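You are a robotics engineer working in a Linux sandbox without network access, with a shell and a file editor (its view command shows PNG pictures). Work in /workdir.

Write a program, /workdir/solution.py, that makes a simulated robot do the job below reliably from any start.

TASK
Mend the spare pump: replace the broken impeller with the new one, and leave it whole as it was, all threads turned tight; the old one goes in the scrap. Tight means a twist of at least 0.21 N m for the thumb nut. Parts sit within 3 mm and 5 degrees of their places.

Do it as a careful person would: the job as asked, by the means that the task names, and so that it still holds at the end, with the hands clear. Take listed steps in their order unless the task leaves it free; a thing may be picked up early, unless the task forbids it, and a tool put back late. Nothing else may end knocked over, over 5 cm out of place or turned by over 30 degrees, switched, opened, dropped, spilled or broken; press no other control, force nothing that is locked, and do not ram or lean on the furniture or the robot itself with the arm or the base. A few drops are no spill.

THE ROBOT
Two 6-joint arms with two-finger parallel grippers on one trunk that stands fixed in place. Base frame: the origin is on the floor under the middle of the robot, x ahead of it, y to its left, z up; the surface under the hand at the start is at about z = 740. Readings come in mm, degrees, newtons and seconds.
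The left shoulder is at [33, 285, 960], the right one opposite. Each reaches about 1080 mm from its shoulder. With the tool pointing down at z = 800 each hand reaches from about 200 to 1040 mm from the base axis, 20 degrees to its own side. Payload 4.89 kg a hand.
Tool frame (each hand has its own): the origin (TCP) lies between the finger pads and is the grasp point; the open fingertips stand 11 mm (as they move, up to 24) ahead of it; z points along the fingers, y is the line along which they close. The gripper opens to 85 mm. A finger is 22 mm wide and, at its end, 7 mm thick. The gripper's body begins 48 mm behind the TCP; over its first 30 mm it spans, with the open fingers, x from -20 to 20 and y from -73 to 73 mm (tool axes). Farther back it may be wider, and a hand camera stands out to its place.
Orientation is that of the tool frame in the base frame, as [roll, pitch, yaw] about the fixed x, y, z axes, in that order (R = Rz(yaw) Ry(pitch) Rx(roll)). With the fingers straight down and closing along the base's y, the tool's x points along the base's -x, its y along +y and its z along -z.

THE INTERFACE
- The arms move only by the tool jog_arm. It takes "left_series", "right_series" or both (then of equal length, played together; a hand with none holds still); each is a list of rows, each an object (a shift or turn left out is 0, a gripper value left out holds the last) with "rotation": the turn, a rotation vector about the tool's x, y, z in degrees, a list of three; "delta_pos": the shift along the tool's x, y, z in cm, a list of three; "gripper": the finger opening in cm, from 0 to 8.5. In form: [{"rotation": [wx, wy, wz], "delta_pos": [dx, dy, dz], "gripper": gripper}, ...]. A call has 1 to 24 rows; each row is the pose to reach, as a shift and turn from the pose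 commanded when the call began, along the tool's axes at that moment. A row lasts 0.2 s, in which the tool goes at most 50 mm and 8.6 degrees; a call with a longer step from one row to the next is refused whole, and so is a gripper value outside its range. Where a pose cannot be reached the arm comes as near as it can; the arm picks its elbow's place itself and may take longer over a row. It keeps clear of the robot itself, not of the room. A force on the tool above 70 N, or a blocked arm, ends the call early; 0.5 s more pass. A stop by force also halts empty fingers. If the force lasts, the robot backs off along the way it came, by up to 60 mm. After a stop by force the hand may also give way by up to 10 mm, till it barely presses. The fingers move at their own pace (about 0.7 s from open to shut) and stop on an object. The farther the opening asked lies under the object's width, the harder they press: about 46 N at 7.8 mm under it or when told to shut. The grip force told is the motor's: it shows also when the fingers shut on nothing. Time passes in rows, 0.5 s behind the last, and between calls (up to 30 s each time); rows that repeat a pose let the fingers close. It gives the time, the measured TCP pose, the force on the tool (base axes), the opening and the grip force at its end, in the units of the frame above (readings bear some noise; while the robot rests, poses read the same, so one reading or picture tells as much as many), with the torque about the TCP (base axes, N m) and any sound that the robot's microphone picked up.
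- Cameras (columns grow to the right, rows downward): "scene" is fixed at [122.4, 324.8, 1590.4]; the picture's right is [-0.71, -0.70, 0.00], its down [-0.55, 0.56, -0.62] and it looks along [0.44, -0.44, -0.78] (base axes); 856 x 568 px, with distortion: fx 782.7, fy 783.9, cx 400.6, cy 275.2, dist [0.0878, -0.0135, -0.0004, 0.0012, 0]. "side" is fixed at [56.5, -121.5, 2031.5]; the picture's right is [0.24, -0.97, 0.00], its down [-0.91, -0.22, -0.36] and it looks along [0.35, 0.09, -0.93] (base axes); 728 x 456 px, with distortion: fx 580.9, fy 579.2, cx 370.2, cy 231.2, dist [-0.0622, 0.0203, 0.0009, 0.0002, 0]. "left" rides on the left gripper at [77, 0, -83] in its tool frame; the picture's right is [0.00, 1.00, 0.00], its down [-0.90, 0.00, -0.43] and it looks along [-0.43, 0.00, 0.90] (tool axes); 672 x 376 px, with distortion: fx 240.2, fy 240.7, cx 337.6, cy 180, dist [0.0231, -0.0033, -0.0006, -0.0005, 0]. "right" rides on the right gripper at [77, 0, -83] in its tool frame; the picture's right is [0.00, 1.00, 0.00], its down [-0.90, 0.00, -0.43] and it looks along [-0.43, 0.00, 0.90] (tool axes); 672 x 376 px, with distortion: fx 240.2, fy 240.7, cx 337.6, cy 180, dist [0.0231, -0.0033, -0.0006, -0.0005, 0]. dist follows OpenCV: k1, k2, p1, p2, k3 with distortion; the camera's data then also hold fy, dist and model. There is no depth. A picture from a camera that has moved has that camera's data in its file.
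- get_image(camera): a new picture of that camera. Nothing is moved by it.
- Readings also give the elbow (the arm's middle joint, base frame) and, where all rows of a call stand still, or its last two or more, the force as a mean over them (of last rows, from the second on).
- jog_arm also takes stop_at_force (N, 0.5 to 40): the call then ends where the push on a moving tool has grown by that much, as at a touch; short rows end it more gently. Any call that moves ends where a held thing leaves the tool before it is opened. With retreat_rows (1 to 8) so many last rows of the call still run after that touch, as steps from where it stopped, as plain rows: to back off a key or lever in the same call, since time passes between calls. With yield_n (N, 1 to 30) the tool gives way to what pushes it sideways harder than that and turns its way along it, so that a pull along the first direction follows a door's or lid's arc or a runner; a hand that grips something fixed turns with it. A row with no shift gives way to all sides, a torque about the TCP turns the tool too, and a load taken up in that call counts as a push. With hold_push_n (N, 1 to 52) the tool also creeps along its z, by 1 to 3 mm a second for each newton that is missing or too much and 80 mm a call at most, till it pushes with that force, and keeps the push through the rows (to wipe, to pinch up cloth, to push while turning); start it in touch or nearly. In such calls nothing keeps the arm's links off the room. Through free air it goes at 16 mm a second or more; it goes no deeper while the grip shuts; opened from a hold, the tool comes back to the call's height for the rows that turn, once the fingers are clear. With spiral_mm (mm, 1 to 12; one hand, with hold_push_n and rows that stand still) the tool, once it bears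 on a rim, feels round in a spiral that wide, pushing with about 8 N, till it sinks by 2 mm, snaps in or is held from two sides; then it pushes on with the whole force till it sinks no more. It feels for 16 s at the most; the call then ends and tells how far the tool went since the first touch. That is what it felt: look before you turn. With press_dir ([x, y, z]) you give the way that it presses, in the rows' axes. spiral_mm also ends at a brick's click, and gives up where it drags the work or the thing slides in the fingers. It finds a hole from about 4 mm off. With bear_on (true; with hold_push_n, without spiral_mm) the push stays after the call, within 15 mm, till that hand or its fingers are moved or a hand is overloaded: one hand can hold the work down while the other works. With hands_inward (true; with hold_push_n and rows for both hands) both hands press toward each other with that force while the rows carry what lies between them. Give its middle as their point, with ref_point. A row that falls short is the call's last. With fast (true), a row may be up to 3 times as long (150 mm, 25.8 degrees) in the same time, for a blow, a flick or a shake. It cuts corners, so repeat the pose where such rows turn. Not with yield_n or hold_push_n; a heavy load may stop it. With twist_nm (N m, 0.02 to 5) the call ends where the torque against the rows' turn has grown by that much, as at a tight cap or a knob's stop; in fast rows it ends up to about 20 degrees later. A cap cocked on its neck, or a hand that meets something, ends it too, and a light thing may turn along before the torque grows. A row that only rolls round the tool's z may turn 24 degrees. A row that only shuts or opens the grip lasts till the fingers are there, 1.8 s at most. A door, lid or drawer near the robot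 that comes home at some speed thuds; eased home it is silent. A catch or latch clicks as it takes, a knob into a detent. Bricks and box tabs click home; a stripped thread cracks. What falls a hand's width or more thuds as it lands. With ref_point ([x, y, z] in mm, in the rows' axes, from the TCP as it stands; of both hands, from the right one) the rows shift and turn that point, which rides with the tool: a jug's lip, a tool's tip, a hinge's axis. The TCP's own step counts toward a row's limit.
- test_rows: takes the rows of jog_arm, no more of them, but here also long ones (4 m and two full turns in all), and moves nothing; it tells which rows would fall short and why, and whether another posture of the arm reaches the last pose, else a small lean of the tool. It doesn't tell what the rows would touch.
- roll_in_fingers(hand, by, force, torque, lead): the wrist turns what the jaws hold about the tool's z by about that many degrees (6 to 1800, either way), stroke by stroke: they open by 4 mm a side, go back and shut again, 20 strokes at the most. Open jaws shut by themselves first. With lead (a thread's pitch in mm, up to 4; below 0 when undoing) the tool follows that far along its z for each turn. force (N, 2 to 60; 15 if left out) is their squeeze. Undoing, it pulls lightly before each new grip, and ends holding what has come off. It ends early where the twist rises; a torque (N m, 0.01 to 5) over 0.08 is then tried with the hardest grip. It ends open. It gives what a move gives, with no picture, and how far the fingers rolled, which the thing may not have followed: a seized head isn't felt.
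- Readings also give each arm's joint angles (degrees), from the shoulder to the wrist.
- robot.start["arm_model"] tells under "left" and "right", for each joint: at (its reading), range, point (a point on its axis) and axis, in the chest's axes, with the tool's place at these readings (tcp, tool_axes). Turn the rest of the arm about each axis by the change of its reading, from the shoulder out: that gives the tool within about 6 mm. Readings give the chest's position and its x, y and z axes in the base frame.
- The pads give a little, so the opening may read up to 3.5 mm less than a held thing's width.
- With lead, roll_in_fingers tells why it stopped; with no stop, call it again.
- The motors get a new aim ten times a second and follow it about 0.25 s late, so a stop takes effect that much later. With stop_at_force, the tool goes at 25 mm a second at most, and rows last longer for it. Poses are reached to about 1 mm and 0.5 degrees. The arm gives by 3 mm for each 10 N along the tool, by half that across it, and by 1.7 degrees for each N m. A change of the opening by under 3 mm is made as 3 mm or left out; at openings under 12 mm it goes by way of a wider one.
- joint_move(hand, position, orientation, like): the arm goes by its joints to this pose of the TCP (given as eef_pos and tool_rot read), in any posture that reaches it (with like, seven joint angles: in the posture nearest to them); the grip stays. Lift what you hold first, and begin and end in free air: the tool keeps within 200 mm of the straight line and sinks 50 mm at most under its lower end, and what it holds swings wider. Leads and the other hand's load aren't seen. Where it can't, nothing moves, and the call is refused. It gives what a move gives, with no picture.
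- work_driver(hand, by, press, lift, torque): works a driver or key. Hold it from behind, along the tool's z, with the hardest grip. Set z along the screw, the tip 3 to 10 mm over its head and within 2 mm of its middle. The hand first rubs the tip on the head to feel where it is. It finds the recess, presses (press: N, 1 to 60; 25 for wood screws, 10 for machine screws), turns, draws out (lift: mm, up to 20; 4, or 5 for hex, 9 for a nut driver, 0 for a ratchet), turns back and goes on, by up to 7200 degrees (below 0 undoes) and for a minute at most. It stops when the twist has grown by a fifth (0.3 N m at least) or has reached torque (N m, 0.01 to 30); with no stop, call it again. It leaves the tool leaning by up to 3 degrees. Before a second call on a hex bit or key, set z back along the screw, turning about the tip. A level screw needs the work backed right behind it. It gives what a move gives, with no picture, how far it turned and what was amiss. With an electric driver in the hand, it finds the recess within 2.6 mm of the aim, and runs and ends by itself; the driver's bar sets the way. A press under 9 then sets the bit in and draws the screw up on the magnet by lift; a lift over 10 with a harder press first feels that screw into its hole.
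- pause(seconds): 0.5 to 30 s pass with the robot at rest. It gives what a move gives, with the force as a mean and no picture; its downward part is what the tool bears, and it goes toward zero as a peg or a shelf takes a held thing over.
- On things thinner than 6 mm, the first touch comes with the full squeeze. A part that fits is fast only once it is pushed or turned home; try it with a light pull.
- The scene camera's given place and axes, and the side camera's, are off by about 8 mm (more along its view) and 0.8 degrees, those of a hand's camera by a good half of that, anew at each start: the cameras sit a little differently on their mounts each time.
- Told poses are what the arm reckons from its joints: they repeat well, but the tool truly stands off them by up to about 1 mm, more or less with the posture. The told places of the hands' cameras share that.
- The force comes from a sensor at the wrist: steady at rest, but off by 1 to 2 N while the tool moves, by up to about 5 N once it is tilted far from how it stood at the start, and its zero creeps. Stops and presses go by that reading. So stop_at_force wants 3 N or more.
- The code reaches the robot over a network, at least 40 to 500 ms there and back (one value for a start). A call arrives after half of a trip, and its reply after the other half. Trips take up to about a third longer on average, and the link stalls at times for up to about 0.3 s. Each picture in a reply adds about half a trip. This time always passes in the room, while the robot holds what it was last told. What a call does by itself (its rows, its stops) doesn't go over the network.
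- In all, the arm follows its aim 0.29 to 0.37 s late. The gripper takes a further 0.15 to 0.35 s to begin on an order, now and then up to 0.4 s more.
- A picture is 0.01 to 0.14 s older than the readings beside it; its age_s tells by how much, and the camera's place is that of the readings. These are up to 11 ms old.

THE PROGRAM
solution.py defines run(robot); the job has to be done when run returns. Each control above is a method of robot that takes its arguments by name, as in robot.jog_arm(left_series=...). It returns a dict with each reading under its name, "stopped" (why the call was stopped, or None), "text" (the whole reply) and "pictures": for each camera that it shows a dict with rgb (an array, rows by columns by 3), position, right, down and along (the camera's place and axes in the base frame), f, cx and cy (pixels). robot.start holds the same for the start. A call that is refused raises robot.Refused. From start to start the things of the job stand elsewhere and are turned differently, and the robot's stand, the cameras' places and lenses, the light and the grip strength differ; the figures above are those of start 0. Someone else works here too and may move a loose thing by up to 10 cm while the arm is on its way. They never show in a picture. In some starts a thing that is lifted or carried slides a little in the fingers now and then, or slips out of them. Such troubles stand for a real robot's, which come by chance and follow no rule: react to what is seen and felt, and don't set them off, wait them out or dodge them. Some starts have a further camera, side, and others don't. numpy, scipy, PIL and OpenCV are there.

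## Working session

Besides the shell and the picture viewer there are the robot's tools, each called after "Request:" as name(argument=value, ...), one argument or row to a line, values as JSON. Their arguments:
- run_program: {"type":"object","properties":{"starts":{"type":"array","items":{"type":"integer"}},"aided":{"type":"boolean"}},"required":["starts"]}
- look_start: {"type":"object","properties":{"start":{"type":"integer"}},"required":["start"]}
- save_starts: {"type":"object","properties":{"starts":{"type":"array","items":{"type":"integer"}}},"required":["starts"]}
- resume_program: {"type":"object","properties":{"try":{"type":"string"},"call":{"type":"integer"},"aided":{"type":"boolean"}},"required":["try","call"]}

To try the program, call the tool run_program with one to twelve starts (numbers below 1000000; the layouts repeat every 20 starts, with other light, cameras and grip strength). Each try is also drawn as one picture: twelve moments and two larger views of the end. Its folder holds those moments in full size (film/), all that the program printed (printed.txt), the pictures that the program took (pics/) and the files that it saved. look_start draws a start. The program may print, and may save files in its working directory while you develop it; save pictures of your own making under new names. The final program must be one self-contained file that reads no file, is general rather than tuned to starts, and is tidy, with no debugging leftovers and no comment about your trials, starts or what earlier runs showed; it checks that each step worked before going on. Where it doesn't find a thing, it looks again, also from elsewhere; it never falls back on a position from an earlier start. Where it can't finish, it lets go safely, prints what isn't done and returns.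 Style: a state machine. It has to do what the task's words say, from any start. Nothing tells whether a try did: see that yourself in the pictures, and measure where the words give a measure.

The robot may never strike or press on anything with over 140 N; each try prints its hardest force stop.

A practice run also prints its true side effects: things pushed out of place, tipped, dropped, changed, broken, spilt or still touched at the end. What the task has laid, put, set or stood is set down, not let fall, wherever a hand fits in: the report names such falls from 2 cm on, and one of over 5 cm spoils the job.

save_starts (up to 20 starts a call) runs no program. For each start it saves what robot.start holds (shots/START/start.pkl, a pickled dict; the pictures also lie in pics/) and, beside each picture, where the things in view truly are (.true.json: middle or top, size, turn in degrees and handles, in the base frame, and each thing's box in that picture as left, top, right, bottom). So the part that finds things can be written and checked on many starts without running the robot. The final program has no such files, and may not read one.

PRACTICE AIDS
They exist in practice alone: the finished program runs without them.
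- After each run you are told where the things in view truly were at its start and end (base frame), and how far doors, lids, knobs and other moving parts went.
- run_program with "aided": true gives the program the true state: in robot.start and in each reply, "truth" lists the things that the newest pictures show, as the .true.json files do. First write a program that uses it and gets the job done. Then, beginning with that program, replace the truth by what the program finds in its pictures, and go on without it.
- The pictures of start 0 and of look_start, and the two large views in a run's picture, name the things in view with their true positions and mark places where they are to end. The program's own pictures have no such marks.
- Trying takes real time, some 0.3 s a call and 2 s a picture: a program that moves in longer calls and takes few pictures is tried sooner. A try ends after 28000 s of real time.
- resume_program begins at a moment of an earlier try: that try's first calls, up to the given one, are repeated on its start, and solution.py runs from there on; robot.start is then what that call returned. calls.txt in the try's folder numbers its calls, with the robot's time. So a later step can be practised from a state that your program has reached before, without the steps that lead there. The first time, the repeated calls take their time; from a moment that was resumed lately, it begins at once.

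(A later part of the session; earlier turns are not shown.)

```bash
cd /workdir && cat src/60*; cat dev/spy.py
```

```text
# ---------------------------------------------------------------- the job

class Mender:
    """The state machine. Each state is a method that returns the next one."""

    def __init__(self, robot):
        self.robot = robot
        self.hand, self.idle = Hand(robot, 'left'), Hand(robot, 'right')
        self.mount = np.eye(4)
        self.pump = self.table = self.tray = None
        self.parts, self.jobs = [], []
        self.part = self.goal = self.hold = self.spot = None
        self.setbacks = 0

    def run(self):
        state = self.find_pump
        while state:
            try:
                state = state()
            except Trouble as trouble:
                state = self.recover(trouble)

    # ------------------------------------------------------------ seeing

    def look(self):
        picture = self.robot.get_image(camera='left')['pictures']['left']
        return View(picture, self.hand.pose, self.hand.opening, self.mount)

    def look_from(self, x, y, height, yaw=0.0, pitch=0.0):
        """A picture from this place, counted from the pump's foot."""
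        self.travel(frame(self.pump[:3, 3] + [x, y, height], spin(z=yaw) @ spin(y=-pitch)))
        return self.look()

    def has_colour(self, part, view, pose):
        """Whether the thing at this pose has the part's colour, against that of the table."""
        probes = {id(NUT): ring(7, 34), id(STRAINER): ring(15, 24), id(COVER): ring(40, 5),
                  id(IMPELLER): ring(22, 8), id(TRAY): ring(47, TRAY_FLOOR)}[id(part.kind)]
        colour = view.colour(carry(pose, probes))
        warm, green = chroma(colour) - chroma(self.table.colour)
        if part.kind is NUT:
            return warm > 0.5 and green > 0
        if part.kind is TRAY:
            return warm > 0.6 and green < -0.2
        if part.kind is IMPELLER:
            return (warm > 0.52) == (part is self.old)
        return warm < 0.7

    def sight(self, part, view, centre, reach, foot=None):
        """The part's pose if this view shows it standing upright near centre, or None."""
        kind, found = part.kind, []
        foot, view = self.pump[2, 3] if foot is None else foot, view.without(pump_bodies(self.pump))
        for guess in scan(view, kind.shape, foot, centre, reach, kind.yaws):
            pose, quality = refine([view], kind.shape, guess, (4, 4, 0.5, 0, 0, 6 if kind.period else 0))
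            taken = any(other is not part and other.kind is kind and other.where != 'hand'
                        and norm(other.pose[:3, 3] - pose[:3, 3]) < 10 for other in self.parts)
            shown = view.sees(carry(pose, kind.shape.points)).mean()
            if quality > 0.45 and shown > 0.4 and not taken and self.has_colour(part, view, pose):
                found.append((quality, pose))
        if not found:
            return None
        pose = max(found, key=lambda item: item[0])[1]
        yaw = yaw_of(part.pose) + (wrap(yaw_of(pose) - yaw_of(part.pose), kind.period) if kind.period else 0)
        return upright(pose[:3, 3], yaw)

    def search(self, part):
        """Looks for a thing on the table, first where it was and then all round the pump."""
        x, y = part.pose[:2, 3] - self.pump[:2, 3]
        looks = [(x + 40, y, 250, 140)] + [(x, y, 330, 260) for x, y in
                                           ((-40, 170), (-70, 0), (-20, -180), (120, 170), (100, -180), (130, 0))]
        for x, y, height, reach in looks:
            view = self.look_from(x, y, height)
            pose = self.sight(part, view, self.pump[:2, 3] + [x - 40, y], reach)
            if pose is not None:
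                part.pose = pose
                return True
        return False

    def gauge(self):
        """Measures how the part lies in the fingers."""
        kind, view = self.part.kind, self.look()
        leeway = (3, 1, 3, 1, 3, 6 if kind.period else 0)
        best = refine([view], kind.shape, self.hold, leeway, held=True)
        for step in [(x, 0, z, 0, pitch, yaw) for x, z in ((0, 0), (0, -4), (3, 0), (-3, 0)) for pitch in (0, 9, -9)
                     for yaw in ((0, 8, -8) if kind.period else (0,))][1:]:
            other = refine([view], kind.shape, nudged(self.hold, np.array(step, float)), leeway, held=True)
            if other[1] > best[1] + 0.03:
                best = other
        if best[1] < 0.35:
            return False
        self.hold = best[0]
        return True

    def height_off_seat(self, part):
        """How far above its seat the part is seen to lie, or None if it is not seen there."""
        view = self.look()
        fits = [refine([view], part.kind.shape, raised(part.seat, z), (1, 1, 4, 0, 0, 1 if part.kind.period else 0))
                for z in np.arange(0, part.kind.entry + 2, 4)]
        pose, quality = max(fits, key=lambda fit: fit[1])
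        return pose[2, 3] - part.seat[2, 3] if quality > 0.35 and apart(pose, part.seat) < 3 else None

    # ------------------------------------------------------------ planning and moving

    def obstacles(self, but):
        things = [self.tray] + [part for part in self.parts if part.where == 'table']
        return pump_columns(self.pump) + [c for thing in things if thing is not but for c in columns_of(thing.kind, thing.pose)]

    def hand_room(self, pose, opening, columns, shifts=np.zeros((1, 3))):
        """The gap round the hand at this pose, for each shift of it."""
        balls = hand_balls(opening)
        centres = carry(pose, balls[:, :3]) + shifts[:, None]
        unknown = (self.table.at(self.table.headroom, centres) - balls[:, 3]).min(-1)
        return np.minimum(gaps(centres, balls[:, 3], columns), np.maximum(unknown, -10) / 3 + 9)

    def best_hand(self, poses, opening, but):
        """Of these hand poses, each with its cost, the one that has room and keeps the camera on the near side."""
        columns = self.obstacles(but)

        def merit(item):
            pose, cost = item
            room = min(self.hand_room(pose, opening, columns)[0], 18)
            return room - 0.04 * abs(yaw_of(pose)) - cost - 100 * (not self.hand.can_turn_to(pose))
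        return max(poses, key=merit)[0]

    def grasp_pose(self, part):
        kind = part.kind
        place = part.pose[:3, 3] + [0, 0, kind.grip]
        if part.where == 'seat':
            return upright(place, yaw_of(self.pump) + (kind.holds[0] if kind.holds else 0))
        if kind.holds:
            poses = [(upright(place, yaw_of(part.pose) + hold + half), 0.1 * abs(hold))
                     for hold in kind.holds for half in (0, 180)]
        else:
            poses = [(upright(place, yaw), 0) for yaw in range(-180, 180, 15)]
        return self.best_hand(poses, kind.opening, part)

    def map_table(self):
        self.table = TableMap([self.look_from(-70, -20, 340), self.look_from(-70, 170, 340)], self.pump)

    def choose_spot(self):
        """A free spot for the part in hand that leaves room for the larger ones still to be laid out."""
        waiting = [part for part, goal in self.jobs if goal == 'table']
        columns = self.obstacles(self.part)
        places = self.table.places[::2, ::2][self.table.room[::2, ::2] > 20]
        places = np.c_[places, np.full(len(places), self.pump[2, 3])]
        places = places[(norm(places[:, :2], axis=1) > 265) & (apart_from(places, self.pump) < 300)]
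        for part in sorted(waiting, key=lambda part: (-part.kind.radius, part is not self.part)):
            kind, turn = part.kind, upright([0, 0, 0], yaw_of(self.pump))
            circles = np.array(kind.footprint, float)
            centres = places[:, None] + carry(turn, np.outer(circles[:, 0], [0, 1, 0]))
            radii = np.maximum(circles[:, 1], 28 if kind is NUT else 0)
            free = (self.table.at(self.table.room, centres) - radii).min(-1)
            free = np.minimum(free, gaps(centres, radii, [(x, y, 2000, r) for x, y, _, r in columns]))
            hand = upright([0, 0, kind.grip], yaw_of(self.pump) + (kind.holds[0] if kind.holds else 0))
            room = self.hand_room(hand, kind.opening, columns, places)
            offset = places - self.pump[:3, 3]
            merit = np.minimum(free, 28) + np.minimum(room, 18) - 0.04 * norm(offset, axis=1)
            merit -= 0.2 * np.maximum(offset[:, 0] - 30, 0) + 0.3 * np.maximum(-offset[:, 1] - 90, 0)
            merit -= 100 * ((free < 2) | (room < 4))
            if not len(merit) or merit.max() < -50:
                if part is self.part:
                    raise Trouble(f'there is no room for the {part.name}')
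                continue
            spot = upright(places[merit.argmax()], yaw_of(self.pump))
            if part is self.part:
                return spot
            columns += columns_of(kind, spot)

    def safe_height(self):
        return self.pump[2, 3] + PUMP.height + (15 + self.part.kind.grip if self.hold is not None else 45)

    def travel(self, goal, opening=None):
        """Goes up, across and, ready to stop at a touch, down to a pose."""
        hand, step = self.hand, 45 if self.hold is None else 30
        level = self.safe_height()
        if apart(hand.aim, goal) > 10 or abs(wrap(yaw_of(goal) - hand.yaw)) > 15:
            if hand.aim[2, 3] < level - 2:
                hand.go(raised(hand.aim, level - hand.aim[2, 3]), step)
            if goal[2, 3] < level:
                hand.go(raised(goal, level - goal[2, 3]), step, opening)
        guard = {'stop_at_force': 8} if goal[2, 3] < min(level, hand.aim[2, 3]) - 1 else {}
        hand.go(goal, step, opening, **guard)

    def let_go(self):
        hand = self.hand
        hand.set_fingers(self.part.kind.opening)
        self.hold = None
        hand.go(raised(hand.aim, 32), 11)

    def carried(self):
        """The held part's pose."""
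        return self.hand.pose @ self.hold

    def level_hold(self):
        """The hold, without a tilt so small that it is likely an error of measure."""
        return self.hold if tilt_of(self.hold) > 3.5 else upright(self.hold[:3, 3], yaw_of(self.hold))

    # ------------------------------------------------------------ states: getting ready

    def find_pump(self):
        self.idle.go(upright([380, -520, max(self.idle.aim[2, 3], 1120)]))
        for x, y in ((470, 20), (470, 220), (670, 20), (380, -150), (670, 220)):
            self.hand.go(upright([x, y, TABLE + 420]), opening=85)
            pose, quality = spot_pump(self.look(), (x, y), 170, PUMP.yaws)
            if quality > 0.45:
                self.pump = upright([*pose[:2, 3], TABLE], wrap(yaw_of(pose), 180))
                return self.calibrate
        raise Trouble('the pump is not to be seen')

    def calibrate(self):
        """Finds the pump's pose and the camera's seat on the hand together, from views all round the pump."""
        views, poses = [], []
        for place in ((0, 0, 330, 0), (-60, 0, 240, 0, 25), (0, 0, 245, 85), (0, 0, 245, -160), (0, 0, 245, -80),
                      (0, 0, 245, 0)):
            view = self.look_from(*place)
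            pose, quality = spot_pump(view, self.pump[:2, 3], 30, yaw_of(self.pump) + np.array([0, 3, -3]))
            if quality > 0.4:
                views.append(view)
                poses.append(pose)
        if len(views) < 4:
            raise Trouble('the pump was not seen well enough')
        self.mount, self.pump = bundle(views, poses, self.pump)
        if min(Match(view, PUMP.shape, self.pump, 2).quality() for view in views) < 0.35:
            raise Trouble('the views of the pump disagree')
        return self.survey

    def survey(self):
        def seated(name, kind, y=0.0):
            seat = self.pump @ frame([0, y, kind.seat])
            return Part(name, kind, seat, seat)
        self.nuts = [seated('left thumb nut', NUT, STUD), seated('right thumb nut', NUT, -STUD)]
        stack = self.nuts + [seated('strainer', STRAINER), seated('cover', COVER)]
        self.old = seated('broken impeller', IMPELLER)
        self.new = Part('new impeller', IMPELLER, upright(self.pump[:3, 3] + [0, 170, 0]), self.old.seat, 'table')
        self.tray = Part('scrap tray', TRAY, upright(self.pump[:3, 3] + [0, -170, 0]), where='table')
        self.parts = stack + [self.old, self.new]
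        self.jobs = [(part, 'table') for part in stack] + [(self.old, 'scrap'), (self.new, 'seat')]
        self.jobs += [(part, 'seat') for part in reversed(stack)] + [(nut, 'tight') for nut in reversed(self.nuts)]
        self.map_table()
        for thing in (self.new, self.tray):
            if not self.search(thing):
                raise Trouble(f'the {thing.name} is not to be seen')
        return self.next_job

    def next_job(self):
        if not self.jobs:
            return self.finish
        self.part, self.goal = self.jobs[0]
        if self.goal == 'tight':
            return self.tighten
        if self.goal == 'table':
            self.map_table()
            self.spot = self.choose_spot()
        return self.grasp if self.part.where == 'seat' else self.locate

    def job_done(self):
        print(f'{self.part.name}: {self.goal}')
        self.jobs.pop(0)
        return self.next_job

    # ------------------------------------------------------------ states: taking a part

    def locate(self):
        """Finds the part on the table and hovers over it until it is seen to lie still."""
        part = self.part
        if not self.search(part):
            raise Trouble(f'the {part.name} is not to be seen')
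        part.where = 'table'
        for _ in range(6):
            self.travel(raised(self.grasp_pose(part), 36), part.kind.opening)
            before, seen = part.pose, self.sight(part, self.look(), part.pose[:2, 3], 120)
            if seen is None:
                raise Trouble(f'the {part.name} is no longer where it was')
            part.pose = seen
            if apart(before, seen) < 3 and abs(wrap(yaw_of(before) - yaw_of(seen))) < 4:
                return self.grasp
        raise Trouble(f'the {part.name} does not lie still')

    def grasp(self):
        hand, part, kind = self.hand, self.part, self.part.kind
        pose = self.grasp_pose(part)
        self.travel(raised(pose, 30), kind.opening)
        if hand.feel(pose, 4, 5) and hand.pose[2, 3] > pose[2, 3] + 2:
            raise Trouble(f'the fingers met something over the {part.name}')
        if part.where == 'seat' and kind is NUT:
            return self.unscrew
        hand.set_fingers(0)
        if abs(hand.opening - kind.width) > 3:
            raise Trouble(f'the fingers did not close on the {part.name}')
        hand.held_width, self.hold = hand.opening, inv(hand.pose) @ part.pose
        return self.lift

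    def unscrew(self):
        """Turns the nut stroke by stroke, until a light pull shows that it is off its thread."""
        hand, part = self.hand, self.part
        low, high = self.stroke()
        for _ in range(16):
            hand.roll(low, NUT.opening)
            slack = hand.force[2]
            hand.roll(high, NUT.width - 8, then_rise=PULL, rest=3)
            if abs(hand.opening - NUT.width) > 3:
                raise Trouble(f'the fingers did not close on the {part.name}')
            if hand.force[2] > slack - 5:
                hand.held_width, self.hold = hand.opening, upright([0, 0, -NUT.grip])
                return self.lift
            hand.move(raised(hand.aim, (high - low) / 360 * PITCH - PULL))
        raise Trouble(f'the {part.name} does not come off')

    def stroke(self):
        low, high = self.hand.yaw_range(self.part.seat[:3, 3])
        return max(low, -165), min(high, 115)

    def lift(self):
        hand, part = self.hand, self.part
        pull = part.kind.entry + 6 if part.where == 'seat' else 12
        part.where = 'hand'
        if hand.feel(raised(hand.aim, pull), 3, 10 if part.kind is not IMPELLER else 40):
            raise Trouble(f'the {part.name} is stuck')
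        return {'table': self.lay_down, 'scrap': self.scrap, 'seat': self.fit}[self.goal]

    # ------------------------------------------------------------ states: putting a part away

    def set_down(self, spot):
        """Stands the held part on this spot."""
        hand, part, kind = self.hand, self.part, self.part.kind
        self.travel(raised(hand.aim, max(self.safe_height() - hand.aim[2, 3], 0)))
        if kind.period:
            yaw = yaw_of(self.carried())
            spots = [upright(spot[:3, 3], yaw + wrap(yaw_of(spot) - yaw, kind.period))]
        else:
            spots = [upright(spot[:3, 3], yaw) for yaw in range(-180, 180, 15)]
        pose = self.best_hand([(spot @ inv(self.level_hold()), 0) for spot in spots], kind.opening, self.tray)
        spot = pose @ self.level_hold()
        self.travel(raised(pose, 45))
        self.gauge()
        pose = spot @ inv(self.level_hold())
        hand.go(raised(pose, 45))
        if hand.feel(raised(pose, 7), 5, 4):
            raise Trouble(f'something is in the way of the {part.name}')
        if not hand.feel(raised(pose, -8), 1.2, 3):
            raise Trouble(f'nothing bears the {part.name}')
        part.pose = upright([*self.carried()[:2, 3], spot[2, 3]], yaw_of(spot))
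        self.let_go()

    def lay_down(self):
        part = self.part
        self.set_down(self.spot)
        part.where = 'table'
        seen = self.sight(part, self.look(), part.pose[:2, 3], 30)
        if seen is not None:
            part.pose = seen
        return self.job_done

    def scrap(self):
        part, tray = self.part, self.tray
        self.travel(raised(self.hand.aim, max(self.safe_height() - self.hand.aim[2, 3], 0)))
        if not self.search(tray):
            raise Trouble('the scrap tray is not to be seen')
        self.set_down(raised(tray.pose, TRAY_FLOOR))
        part.where = 'scrap'
        self.travel(raised(self.hand.aim, 60))
        view = self.look()
        seen, seen_tray = self.sight(part, view, part.pose[:2, 3], 100, part.pose[2, 3]), self.sight(tray, view, tray.pose[:2, 3], 100)
        if seen is None or seen_tray is None or apart(seen, seen_tray) > 32:
            part.where = 'lost'
            raise Trouble('the broken impeller is not in the tray')
        return self.job_done

    # ------------------------------------------------------------ states: putting a part into the pump

    def seat_pose(self):
        """The hand's pose with the held part in its seat."""
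        part, hold = self.part, self.level_hold()
        if not part.kind.period:
            return upright(part.seat[:3, 3], yaw_of(hold) + (self.stroke()[1] if part.kind is NUT else 0)) @ inv(hold)
        pose = part.seat @ inv(hold)
        return pose if self.hand.can_turn_to(pose) else part.seat @ upright([0, 0, 0], 180) @ inv(hold)

    def fit(self):
        hand, part, kind = self.hand, self.part, self.part.kind
        self.travel(raised(self.seat_pose(), kind.entry + 16))
        for x, y in ((0, 0), (0, 0), (0.9, 0), (-0.9, 0), (0, 0.9), (0, -0.9), (1.8, 0), (-1.8, 0)):
            if not self.gauge():
                raise Trouble(f'the {part.name} is not seen in the fingers')
            pose = nudged(self.seat_pose(), np.array([x, y, 0, 0, 0, 0]))
            hand.go(raised(pose, kind.entry + 5), 8)
            if self.enter(pose):
                break
            hand.go(raised(hand.aim, pose[2, 3] + kind.entry + 16 - hand.aim[2, 3]), 6)
        else:
            raise Trouble(f'the {part.name} does not go in')
        part.pose = part.seat
        if kind is NUT:
            return self.screw_on
        part.where = 'seat'
        self.let_go()
        return self.press_home if kind is IMPELLER else self.check_seat

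    def enter(self, pose):
        """Lowers the part onto its studs or shaft. True if it went on."""
        hand, kind = self.hand, self.part.kind
        if kind is IMPELLER:
            if hand.feel(raised(pose, kind.entry - 5), 1.2, 5) and self.carried()[2, 3] - self.part.seat[2, 3] > kind.entry - 3.5:
                return False
            hand.feel(raised(pose, -2), 3, 12)
            return self.carried()[2, 3] - self.part.seat[2, 3] < kind.entry - 3.5
        hand.feel(raised(pose, -4), 1.2, 4)
        return self.carried()[2, 3] - self.part.seat[2, 3] < (kind.entry - 1.2 if kind is NUT else 2)

    def press_home(self):
        """Pushes the impeller down its shaft with the shut fingertips."""
        hand, part = self.hand, self.part
        top = upright(part.seat[:3, 3] + [0, 0, IMPELLER.height + finger_reach(0)], hand.yaw)
        self.travel(raised(top, IMPELLER.entry + 8))
        hand.set_fingers(0)
        if not hand.feel(raised(top, -5), 2.5, 4):
            raise Trouble(f'the {part.name} is not on its shaft')
        hand.move(hand.aim, rest=11, hold_push_n=48)
        height = hand.pose[2, 3] - top[2, 3]
        hand.go(raised(hand.aim, 25), 8)
        if abs(height) > 2.5:
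            raise Trouble(f'the {part.name} does not go home')
        return self.check_seat

    def check_seat(self):
        self.travel(upright(self.part.seat[:3, 3] + [0, 0, self.part.kind.grip + 50], yaw_of(self.pump)), 85)
        height = self.height_off_seat(self.part)
        if height is None or height > 2:
            self.part.where = 'lost'
            raise Trouble(f'the {self.part.name} is not in its seat')
        return self.job_done

    def screw_on(self):
        """Turns the nut down until it meets the strainer."""
        hand, part = self.hand, self.part
        low, high = self.stroke()
        hand.move(raised(hand.aim, -1.0))
        hand.held_width, self.hold, part.where = None, None, 'seat'
        for _ in range(16):
            if not hand.roll(low, NUT.width - 8, twist_nm=0.12):
                break
            hand.set_fingers(NUT.opening)
            height = max(hand.aim[2, 3] - (high - low) / 360 * PITCH, part.seat[2, 3] + NUT.grip)
            hand.go(upright([*part.seat[:2, 3], height], hand.yaw))
            hand.roll(high)
        else:
            raise Trouble(f'the {part.name} does not turn home')
        self.let_go()
        return self.check_seat

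    def tighten(self):
        hand, part = self.hand, self.part
        low, high = self.stroke()
        pose = upright(part.seat[:3, 3] + [0, 0, NUT.grip], 60)
        self.travel(raised(pose, 30), NUT.opening)
        hand.feel(pose, 4, 5)
        slack, twists = hand.twist, []
        hand.set_fingers(0)
        while hand.yaw > low + 5 and sum(twist > TWIST for twist in twists) < 3:
            hand.roll(hand.yaw - 4, rest=2)
            twists.append(hand.twist - slack)
        self.let_go()
        if sorted(twists)[-3] < 0.25:
            raise Trouble(f'the {part.name} does not get tight')
        return self.job_done

    # ------------------------------------------------------------ states: ending

    def finish(self):
        self.look_from(-20, 0, 330)
        print('The pump is mended.')

    def recover(self, trouble):
        print(f'Setback: {trouble}.')
        self.setbacks += 1
        if self.setbacks > 6 or self.part is None:
            return None
        if isinstance(trouble, Slipped):
            self.part.pose = upright([*self.carried()[:2, 3], self.pump[2, 3]], yaw_of(self.carried()))
            self.hold, self.part.where = None, 'lost'
        if self.hold is not None:
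            return None
        self.hand.set_fingers(self.part.kind.opening)
        self.hand.go(raised(self.hand.aim, 40), 10)
        return self.grasp if self.part.where == 'seat' else self.locate


def run(robot):
    Mender(robot).run()


# ================= development harness (not part of the final program) =================
import pickle, traceback, builtins
_LOG = open('dev.txt', 'w')
def note(*a):
    builtins.print(*a, file=_LOG, flush=True)
def r1(a): return np.round(np.asarray(a, float), 1).tolist()
def show(T): return f'{r1(T[:3, 3])} yaw {yaw_of(T):.1f} tilt {tilt_of(T):.1f}'
_NAMES = ('nut', 'impeller', 'cover', 'strainer', 'tray')
class Spy:
    def __init__(s, robot):
        s._r = robot; s.start = robot.start; s.Refused = robot.Refused; s.n = 0; s.truth = []; s.time = 0; s.rel = None; s.prev = None; s.m = None; s.p = None; s.see(robot.start)
    def near(s, kind, p):
        c = [t for t in s.truth if kind in t['name'] and 'centre' in t]
        return min(c, key=lambda t: norm(np.array(t['centre']) - p)) if c else None
    def see(s, r):
        if 'truth' in r: s.truth = [t for t in r['truth'] if any(n in t['name'] for n in _NAMES) and 'centre' in t]
        if 'left_eef_pos' not in r: return
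        s.time = r['time']; p = s.p = np.array(r['left_eef_pos'])
        if r['stopped'] and 'changed by' not in r['stopped'] and 'torque grew' not in r['stopped']: note('   ##', s.n, r['time'], r['stopped'], p)
        if r.get('heard'): note('   ## heard', s.n, r['time'], r['heard'])
    def __getattr__(s, name):
        def f(**kw):
            r = getattr(s._r, name)(**kw); s.n += 1; s.see(r)
            if name == 'jog_arm' and s.m is not None and s.m.verbose and 'left_series' in kw:
                t = s.near('nut' if s.m.part is None else s.m.key(s.m.part), s.p)
                note('      .', s.n, r['time'], r['left_eef_pos'], 'yaw %.1f' % (wrap(r['left_tool_rot'][2] - 180)), 'F', r['left_wrist_force'], 'T', r['left_torque'][2], 'w', r['left_grip_width'], 'g', r['left_finger_force'], 'STOP' if r['stopped'] else '', t and (t['centre'], t['yaw'], t['tilt']))
            return r
        return f
class Dev(Mender):
    verbose = True
    def __init__(s, robot):
        super().__init__(robot); robot.m = s; s.shots = []; s.state = ''
    def key(s, part): return {'left thumb nut': 'nut', 'right thumb nut': 'nut', 'strainer': 'strainer', 'cover': 'cover'}.get(part.name, part.name)
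    def true(s, part, p):
        t = s.robot.near(s.key(part), p)
        return t and (t['centre'], t['yaw'], t['tilt'])
    def look(s):
        v = super().look(); import inspect
        s.shots.append(dict(n=s.robot.n, state=s.state, by=[f.function for f in inspect.stack()[1:4]], part=s.part and s.part.name, hand=s.hand.pose, opening=s.hand.opening, mount=s.mount, truth=s.robot.truth, pump=s.pump, hold=s.hold, pose=s.part and s.part.pose))
        pickle.dump(s.shots, open('shots.pkl', 'wb'))
        return v
    def sight(s, part, *a, **k):
        p = super().sight(part, *a, **k)
        note('   sight', len(s.shots) - 1, part.name, p is not None and show(p), 'true', s.true(part, (part.pose if p is None else p)[:3, 3]))
        return p
    def has_colour(s, part, view, pose):
        ok = super().has_colour(part, view, pose)
        probes = {id(NUT): ring(7, 34), id(STRAINER): ring(15, 24), id(COVER): ring(40, 5), id(IMPELLER): ring(22, 8), id(TRAY): ring(47, TRAY_FLOOR)}[id(part.kind)]
        c = view.colour(carry(pose, probes)); note('   colour', len(s.shots) - 1, part.name, ok, np.round(chroma(c) - chroma(s.table.colour), 2).tolist(), r1(c), r1(s.table.colour), r1(pose[:2, 3]))
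        return ok
    def gauge(s):
        ok = super().gauge(); c = s.carried()
        note('   gauge', len(s.shots) - 1, ok, s.part.name, show(s.hold), 'w', s.hand.opening, '=> centre', r1(carry(c, [0, 0, s.part.kind.height / 2])), 'yaw %.1f' % yaw_of(c), 'true', s.true(s.part, c[:3, 3]))
        return ok
    def height_off_seat(s, part):
        h = super().height_off_seat(part); note('   off seat', len(s.shots) - 1, h, s.true(part, part.seat[:3, 3])); return h
    def enter(s, pose):
        ok = super().enter(pose); note('   enter', s.part.name, ok, 'rel seat', r1(s.carried()[:3, 3] - s.part.seat[:3, 3])); return ok
    def recover(s, trouble):
        note('!! SETBACK', s.robot.n, s.robot.time, s.state, s.part and s.part.name, trouble, [(t['name'], t['centre'], t['yaw'], t['tilt']) for t in s.robot.truth])
        return super().recover(trouble)
    def run(s):
        for name in [n for n in STATES if hasattr(s, n)]:
            def wrapped(name=name, f=getattr(s, name)):
                s.state = name; note(f'{s.robot.n} {s.robot.time} {name} {s.part and s.part.name}')
                out = f()
                if name == 'calibrate': note('   pump', show(s.pump), 'mount', r1(s.mount[:3, 3]), np.round(Rotation.from_matrix(s.mount[:3, :3]).as_rotvec(degrees=True), 2), 'true', s.robot.near('cover', s.pump[:3, 3]))
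                if name == 'next_job' and s.goal == 'table': note('   spot', r1(s.spot[:2, 3] - s.pump[:2, 3]))
                return out
            setattr(s, name, wrapped)
        super().run()
STATES = 'find_pump calibrate survey next_job locate grasp unscrew lift lay_down scrap fit press_home check_seat screw_on tighten finish'.split()
def run(robot):
    try: Dev(Spy(robot)).run()
    except Exception:
        note(traceback.format_exc()); print(traceback.format_exc()[-600:])
```

View /workdir/start0/pics/000_scene.png

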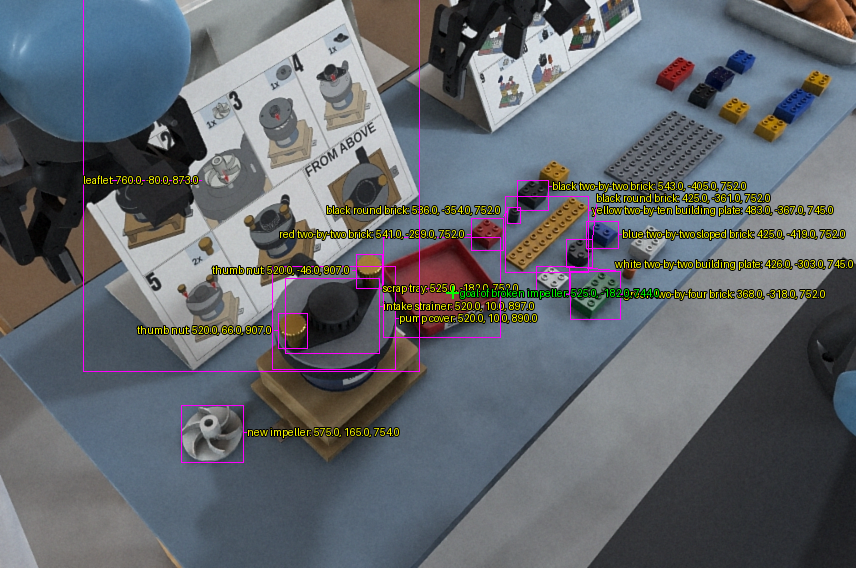

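```bash
cd /workdir && cat dev/vt.py dev/t9.py dev/kin.py dev/d.sh dev/sb.py; ls runs | tr '\n' ' '; nproc; cat shots/0/pics/000_scene.true.json | head -c 3500
```

```text
import sys, json, pickle, glob, time, os
sys.path.insert(0, '/workdir/dev')
from PIL import Image
from cam import load
for f in sorted(glob.glob('/workdir/src/*.py')): exec(compile(open(f).read(), f, 'exec'))
_cache = {}
def shots(run):
    if run not in _cache:
        S = pickle.load(open(f'/workdir/runs/{run}/shots.pkl', 'rb'))
        files = sorted([f for f in glob.glob(f'/workdir/runs/{run}/pics/*_left.png')], key=lambda f: int(os.path.basename(f).split('_')[0]))[1:]
        for i, (s, f) in enumerate(zip(S, files)): s['file'] = f; s['i'] = i; s['run'] = run
        _cache[run] = [s for s in S if 'file' in s]
    return _cache[run]
def view_of(s, mount=None):
    return View(load(s['file']), s['hand'], s['opening'], s['mount'] if mount is None else mount)
def r1(a, n=1): return np.round(np.asarray(a, float), n).tolist()
def show(T): return f'{r1(T[:3, 3])} yaw {yaw_of(T):.1f} tilt {tilt_of(T):.1f}'
def draw(view, items, zoom=3, half=None, size=None, label='', gain=True):
    im = view.rgb.copy()
    if gain: im = 255 * (im / 255) ** 0.7
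    im = cv2.resize(im.clip(0, 255).astype(np.uint8), None, fx=zoom, fy=zoom, interpolation=cv2.INTER_CUBIC)
    cs, _ = cv2.findContours(cv2.resize((view.clear < .5).astype(np.uint8), None, fx=zoom, fy=zoom, interpolation=cv2.INTER_NEAREST), cv2.RETR_LIST, cv2.CHAIN_APPROX_NONE)
    cv2.drawContours(im, cs, -1, (255, 0, 255), 1)
    mid = None
    for shape, pose in items:
        m = Match(view, shape, pose, 2)
        if not len(m.points): continue
        px = view.project(carry(pose, m.points))
        if mid is None: mid = (px.max(0) + px.min(0)) / 2; ext = (px.max(0) - px.min(0)).max() / 2
        for p, w, o in zip(px, m.weight, m.offset):
            q = w * np.exp(-.5 * (o / .9) ** 2)
            cv2.circle(im, tuple(np.round((p + .5) * zoom - .5).astype(int)), 1, (0, 255, 0) if q > .5 else (255, 0, 0), -1)
    if size:
        if mid is None: mid, ext = np.array([336, 188]), 150
        h = int((half or ext + 12) * zoom); im = cv2.getRectSubPix(im, (2 * h, 2 * h), tuple(float(a) for a in mid * zoom)); im = cv2.resize(im, (size, size), interpolation=cv2.INTER_AREA if 2 * h > size else cv2.INTER_CUBIC)
    cv2.putText(im, label, (3, 13), 0, .45, (255, 255, 0), 1)
    return im
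def sheet(ims, cols, out='/workdir/v/a.png'):
    while len(ims) % cols: ims.append(np.zeros_like(ims[0]))
    Image.fromarray(np.vstack([np.hstack(ims[i:i + cols]) for i in range(0, len(ims), cols)])).save(out)
NOM = np.array([[6e-4, -.9029, -.4298, 76.1], [1, 1.4e-3, -1.5e-3, .1], [1.9e-3, -.4298, .9029, -82.2], [0, 0, 0, 1]])
def old_view(path, opening, mount=np.eye(4)):
    c = load(path)
    told = frame(c['position'], np.array([c['right'], c['down'], c['along']]).T)
    return View(c, told @ inv(NOM) @ frame(turn=np.diag([-1., 1, -1])), opening, mount)
from vt import *
ims=[]
for run,idx,c in (('018_start1',(46,47,48,50),(264,-156)),('018_start5',(50,51,52),(294,-42)),('018_start14',(50,51,53),(247,-158)),('018_start18',(49,50,51),(514,193)),('017_start0',(58,59),(351,-190))):
    S=shots(run)
    for i in idx:
        v=view_of(S[i]).without(pump_bodies(S[i]['pump'])); t=time.time()
        out=[]
        for tilt in NUT.tilts:
            for g in scan(v,NUT.shape,NUT.rests([c[0]+30,c[1]+40,740],tilt),140,3):
                p,q=refine([v],NUT.shape,g,(4,4,1,4,4,6)); out.append((q,tilt,p))
        out.sort(key=lambda o:-o[0])
        near=[o for o in out if norm(carry(o[2],[0,0,17])[:2]-c)<15]
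        print(run,i,'%.1fs'%(time.time()-t),[(round(q,2),t) for q,t,p in near],'others',[round(o[0],2) for o in out if not any(o is n for n in near)][:3])
        p=near[0][2] if near else upright([*c,740])
        ims.append(draw(v,[(NUT.shape,p)],zoom=8,size=260,label=f'{run[-2:]} {i} %.2f'%(near[0][0] if near else 0)))
sheet(ims,5)
from vt import *
_s = pickle.load(open('/workdir/shots/0/start.pkl', 'rb')); AM = _s['arm_model']; CH = np.array([0, 0, 960.])
J = [0, 1, 3, 4, 5, 6]
class Arm:
    def __init__(s, side):
        m = AM[side]; s.at = np.array(m['at'])[J]; s.ax = np.array(m['axis'])[J]; s.pt = np.array(m['point'])[J] + CH; s.rng = np.array(m['range'])[J]
        s.T0 = frame(np.array(m['tcp']) + CH, np.array(m['tool_axes']).T) @ Hand.FLIP
    def fk(s, q):
        T = np.eye(4); pts = []; axs = []
        for a, p, d in zip(s.ax, s.pt, q - s.at):
            pts.append(carry(T, p)); axs.append(T[:3, :3] @ a)
            R = spin(*(a * d)); T = T @ frame(p - R @ p, R)
        return T @ s.T0, np.array(pts), np.array(axs)
    def ik(s, G, q):
        for _ in range(30):
            T, pts, axs = s.fk(q)
            e = np.r_[G[:3, 3] - T[:3, 3], 200 * Rotation.from_matrix(G[:3, :3] @ T[:3, :3].T).as_rotvec()]
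            if norm(e) < .3: return q, True
            Jm = np.r_[np.cross(axs, T[:3, 3] - pts).T, 200 * axs.T]
            dq = np.degrees(np.linalg.solve(Jm.T @ Jm + 4 * np.eye(6), Jm.T @ e)); q = q + dq * min(1, 20 / np.abs(dq).max())
        return q, False
    def links(s, q):
        T, p, a = s.fk(q)
        chain = [p[1], p[2], p[3], p[4], p[5], T[:3, 3] + T[:3, 2] * 90]
        return np.concatenate([np.linspace(u, v, 6) for u, v in zip(chain, chain[1:])])
L, R = Arm('left'), Arm('right')
#!/bin/bash
# d.sh run [from] [to] [v]
f=/workdir/runs/$1/dev.txt
awk -v a=${2:-0} -v b=${3:-9999} -v v=${4:-0} '{ if ($1 ~ /^[0-9]+$/) n=$1; else if ($1=="." ) n=$2; if (n>=a && n<=b && (v || $1!=".")) print }' $f | sed -e 's/\.0\([],]\)/\1/g' -e 's/, /,/g' -e 's/^ *//' | cut -c1-${W:-190}
import sys,re,glob
# setbacks with context
for d in sorted(glob.glob(f'/workdir/runs/{sys.argv[1]}_start*'), key=lambda d:int(d.split('start')[-1])):
    if len(sys.argv)>2 and d.split('start')[-1] not in sys.argv[2:]: continue
    L=open(d+'/dev.txt').read().splitlines(); last=None; out=[]
    for i,l in enumerate(L):
        if l.startswith('!!'):
            key=re.sub(r'\d+','',l[:90])
            if key==last: continue
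            last=key
            prev=[x for x in L[max(0,i-8):i] if x.startswith('      .')][-2:]
            sh=lambda x: re.sub(r'\.0\b','',x.strip()).replace(', ',',')
            for x in prev: out.append('    '+re.sub(r' F \[.*?\] T \S+','',sh(x))[:130])
            out.append('  '+sh(l).split(" [(")[0][:150])
            nxt=[x for x in L[i:i+14] if x.startswith('   sight')][:1]
            out+=['    '+sh(x)[:130] for x in nxt]
        if 'Traceback' in l: out+=L[i:][-4:]
    print(d.split('/')[-1]); print('\n'.join(out)) if out else 0
002_start0 003_start0 004_start0 005_start0 006_start0 007_start0 008_start0 009_start1 009_start2 009_start3 009_start4 010_start0 010_start1 010_start2 010_start3 010_start4 010_start5 010_start6 010_start7 010_start8 010_start9 011_start0 011_start5 012_start11 012_start14 012_start15 012_start17 012_start19 012_start3 012_start4 012_start9 013_start0 014_start0 015_start0 016_start0 016_start2 017_start0 017_start2 018_start1 018_start12 018_start14 018_start16 018_start17 018_start18 018_start3 018_start4 018_start5 018_start6 018_start7 018_start8 2
{"time_s": 0.0, "things": [{"name": "new impeller", "centre": [575.0, 165.0, 754.0], "size": [70.0, 70.0, 29.0], "yaw": 178.0, "tilt": 0, "foot_top_z": [740.0, 769.0], "box": [181, 405, 243, 462]}, {"name": "pump cover", "centre": [520.0, 10.0, 890.0], "size": [136.0, 136.0, 21.0], "yaw": -90.0, "tilt": 0, "foot_top_z": [880.0, 901.0], "box": [272, 266, 395, 369]}, {"name": "intake strainer", "centre": [520.0, 10.0, 897.0], "size": [134.0, 66.0, 24.0], "yaw": -90.0, "tilt": 0, "foot_top_z": [885.0, 909.0], "box": [285, 278, 379, 353]}, {"name": "thumb nut", "centre": [520.0, 66.0, 907.0], "size": [28.0, 28.0, 34.0], "yaw": -90.0, "tilt": 0, "foot_top_z": [890.0, 924.0], "box": [278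, 313, 307, 348]}, {"name": "thumb nut", "centre": [520.0, -46.0, 907.0], "size": [28.0, 28.0, 34.0], "yaw": -90.0, "tilt": 0, "foot_top_z": [890.0, 924.0], "box": [356, 254, 382, 288]}, {"name": "scrap", "top": [525.0, -182.0, 744.0], "size": [114.0, 114.0], "yaw": -107.0}, {"name": "scrap tray", "centre": [525.0, -182.0, 752.0], "size": [120.0, 120.0, 25.0], "yaw": -107.0, "tilt": 0, "foot_top_z": [740.0, 765.0], "box": [383, 237, 500, 337]}, {"name": "red two-by-two brick", "centre": [541.0, -299.0, 752.0], "size": [32.0, 32.0, 23.0], "yaw": 91.0, "tilt": 0, "foot_top_z": [740.0, 763.0], "box": [471, 218, 503, 250]}, {"name": "black round brick", "centre": [536.0, -354.0, 752.0], "size": [16.0, 16.0, 23.0], "yaw": 87.0, "tilt": 0, "foot_top_z": [740.0, 763.0], "box": [507, 207, 520, 223]}, {"name": "white two-by-two building plate", "centre": [426.0, -303.0, 745.0], "size": [32.0, 32.0, 11.0], "yaw": 91.0, "tilt": 0, "foot_top_z": [740.0, 751.0], "box": [536, 266, 569, 294]}, {"name": "yellow two-by-ten building plate", "centre": [483.0, -367.0, 745.0], "size": [160.0, 32.0, 11.0], "yaw": -88.0, "tilt": 0, "foot_top_z": [740.0, 751.0], "box": [505, 196, 588, 272]}, {"name": "black round brick", "centre": [425.0, -361.0, 752.0], "size": [32.0, 32.0, 23.0], "yaw": 85.0, "tilt": 0, "foot_top_z": [740.0, 763.0], "box": [566, 239, 592, 267]}, {"name": "leaflet", "centre": [760.0, -80.0, 873.0], "size": [420.0, 193.0, 265.0], "yaw": -89.0, "tilt": 0, "foot_top_z": [740.0, 1005.0], "box": [83, -5, 419, 371]}, {"name": "green two-by-four brick", "centre": [368.0, -318.0, 752.0], "size": [64.0, 32.0, 23.0], "yaw": -89.0, "tilt": 0, "foot_top_z": [740.0, 763.0], "box": [570, 271, 620, 319]}, {"name": "black two-by-two brick", "centre": [543.0, -405.0, 752.0], "size": [32.0, 32.0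, 23.0], "yaw": 92.0, "tilt": 0, "foot_top_z": [740.0, 763.0], "box": [517, 180, 548, 210]}, {"name": "blue two-by-two sloped brick", "centre": [425.0, -419.0, 752.0], "size": [32.0, 32.0, 23.0], "yaw": -89.0, "tilt": 0, "foot_top_z": [740.0, 763.0], "box": [586, 221, 618, 248]}]}
```

```bash
cd /workdir/dev && cat t7.py t8.py; python3 t8.py 2>&1 | head -60; python3 - <<'E'
from kin import *
print(AM['left']['range'], AM['left']['at']); print(np.round(AM['left']['point'])); print(np.round(AM['left']['axis'],2)); print(AM['left']['tcp'])
print(AM['right']['range'], AM['right']['at']); print(np.round(AM['right']['point'])); print(np.round(AM['right']['axis'],2)); print(AM['right']['tcp'])
E
```

```text
from vt import *
ims=[]
for run in ('018_start8','018_start12','018_start18'):
    S=shots(run); idx=[s['i'] for s in S if 'map_table' in s['by']]
    for k in (0,8):
        vs=[view_of(S[i]) for i in idx[k:k+2]]; P=S[idx[k]]['pump']
        m=TableMap(vs,P)
        top=plan_view(vs[1],vs[1].rgb,m.centre,400,740,2.0).clip(0,255)
        top=255*(top/255)**.7
        b=cv2.resize(m.bare.astype(np.uint8),top.shape[:2],interpolation=cv2.INTER_NEAREST)>0
        top[b]=top[b]*.6+np.array([0,100,0])
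        ims.append(np.ascontiguousarray(top[::-1,::-1]).astype(np.uint8))
sheet(ims[0::2]+ims[1::2],3)
from kin import *
import itertools
def path(arm, P, yaw, pitches):
    q, ok = arm.ik(upright(P), arm.at); out = []
    for k in range(1, 4): q, ok = arm.ik(upright(P, yaw * k / 3), q)
    for a in pitches:
        q, ok = arm.ik(frame(P, spin(z=yaw) @ spin(y=a)), q)
        if not ok: return None
        out.append(q)
    return np.array(out)
for x, y in itertools.product((330, 400, 470), (-150, -50, 50, 150)):
  res=[]
  for az in range(-80, 10, 10):
    z=1100
    u = np.array([np.cos(np.radians(az)), np.sin(np.radians(az)), 0]); P = np.array([x, y, z])
    ql = path(L, P - 10 * u, az, np.linspace(0, -105, 8))
    qr = path(R, P + 43 * u, az, np.linspace(0, 90, 7))
    if ql is None or qr is None: continue
    m = lambda a, Q: min((Q - a.rng[:, 0]).min(), (a.rng[:, 1] - Q).min(), Q[:, 4].min(), 180 - Q[:, 4].max())
    a, b = L.links(ql[-2]), R.links(qr[-1])
    d = norm(a[:-3, None] - b[None, :-3], axis=2).min()
    res.append((round(min(m(L, ql[:-1]), m(R, qr))), x, y, az, r1(ql[-2], 0), r1(qr[-1], 0), round(d), r1(L.fk(ql[-2])[1][3:5],0)))
  if res: print(*max(res))
36 330 -150 -30 [66.0, 30.0, 117.0, 237.0, 126.0, -0.0] [-1.0, 21.0, 92.0, 23.0, 61.0, 0.0] 263 [[228.0, 28.0, 1000.0], [112.0, -24.0, 1000.0]]
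31 330 -50 -20 [65.0, 25.0, 127.0, 242.0, 135.0, -0.0] [14.0, 31.0, 78.0, 19.0, 56.0, -0.0] 295 [[208.0, 90.0, 1000.0], [93.0, 36.0, 1000.0]]
24 330 50 -10 [62.0, 20.0, 137.0, 247.0, 142.0, -0.0] [26.0, 44.0, 56.0, 10.0, 54.0, -0.0] 295 [[194.0, 153.0, 1000.0], [82.0, 94.0, 1000.0]]
10 330 150 -10 [48.0, 11.0, 154.0, 255.0, 128.0, -0.0] [33.0, 56.0, 33.0, -1.0, 47.0, -0.0] 296 [[177.0, 278.0, 1000.0], [82.0, 194.0, 1000.0]]
38 400 -150 -20 [62.0, 34.0, 109.0, 233.0, 132.0, -0.0] [4.0, 35.0, 72.0, 16.0, 66.0, -0.0] 248 [[276.0, -5.0, 1000.0], [163.0, -64.0, 1000.0]]
32 400 -50 -20 [55.0, 26.0, 125.0, 241.0, 125.0, -0.0] [13.0, 40.0, 63.0, 13.0, 57.0, -0.0] 295 [[268.0, 109.0, 1000.0], [163.0, 36.0, 1000.0]]
27 400 50 -10 [51.0, 21.0, 135.0, 246.0, 131.0, -0.0] [24.0, 54.0, 37.0, 1.0, 56.0, -0.0] 295 [[251.0, 174.0, 1000.0], [152.0, 94.0, 1000.0]]
7 400 150 -20 [21.0, 9.0, 157.0, 256.0, 91.0, -0.0] [28.0, 60.0, 26.0, -4.0, 42.0, -0.0] 296 [[209.0, 355.0, 1000.0], [163.0, 236.0, 1000.0]]
42 470 -150 -20 [55.0, 36.0, 105.0, 231.0, 125.0, -0.0] [3.0, 45.0, 54.0, 9.0, 67.0, -0.0] 270 [[337.0, 9.0, 1000.0], [233.0, -64.0, 1000.0]]
34 470 -50 -20 [47.0, 28.0, 121.0, 239.0, 117.0, -0.0] [11.0, 50.0, 44.0, 5.0, 59.0, -0.0] 295 [[326.0, 122.0, 1000.0], [233.0, 36.0, 1000.0]]
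24 470 50 -30 [26.0, 18.0, 140.0, 248.0, 86.0, -0.0] [16.0, 51.0, 43.0, 4.0, 44.0, -0.0] 296 [[308.0, 290.0, 1000.0], [252.0, 176.0, 1000.0]]
14 470 150 -50 [-14.0, 14.0, 148.0, 252.0, 26.0, -0.0] [19.0, 43.0, 57.0, 10.0, 21.0, 0.0] 295 [[278.0, 466.0, 1000.0], [308.0, 343.0, 1000.0]]
[[-170.0, 170.0], [-95.0, 112.0], [0.0, 0.0], [2.0, 164.0], [-66.0, 273.0], [-170.0, 170.0], [-175.0, 175.0]] [11.43, 1.75, 0.01, 85.59, 87.33, 90.01, 11.45]
[[ 60. 420.   0.]
 [ 33. 285.   0.]
 [ 33. 285.   0.]
 [ 71. 411. 425.]
 [455. 333. 443.]
 [430. 208. 443.]
 [528. 189. 343.]]
[[ 0.    0.   -1.  ]
 [ 0.2   0.98  0.  ]
 [ 0.    0.    0.  ]
 [ 0.2   0.98  0.  ]
 [-0.2  -0.98  0.  ]
 [ 0.98 -0.2  -0.  ]
 [ 0.   -0.    1.  ]]
[528.0, 188.8, 201.0]
[[-170.0, 170.0], [-95.0, 112.0], [0.0, 0.0], [2.0, 164.0], [-66.0, 273.0], [-170.0, 170.0], [-175.0, 175.0]] [8.65, -0.8, 0.0, 97.53, 96.76, 89.99, 8.66]
[[  60. -420.    0.]
 [  39. -284.    0.]
 [  39. -284.    0.]
 [  53. -414.  425.]
 [ 438. -355.  379.]
 [ 419. -230.  379.]
 [ 518. -215.  279.]]
[[ 0.    0.    1.  ]
 [-0.15  0.99  0.  ]
 [ 0.    0.    0.  ]
 [-0.15  0.99  0.  ]
 [ 0.15 -0.99  0.  ]
 [-0.99 -0.15 -0.  ]
 [ 0.    0.   -1.  ]]
[517.8, -214.8, 137.1]
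```

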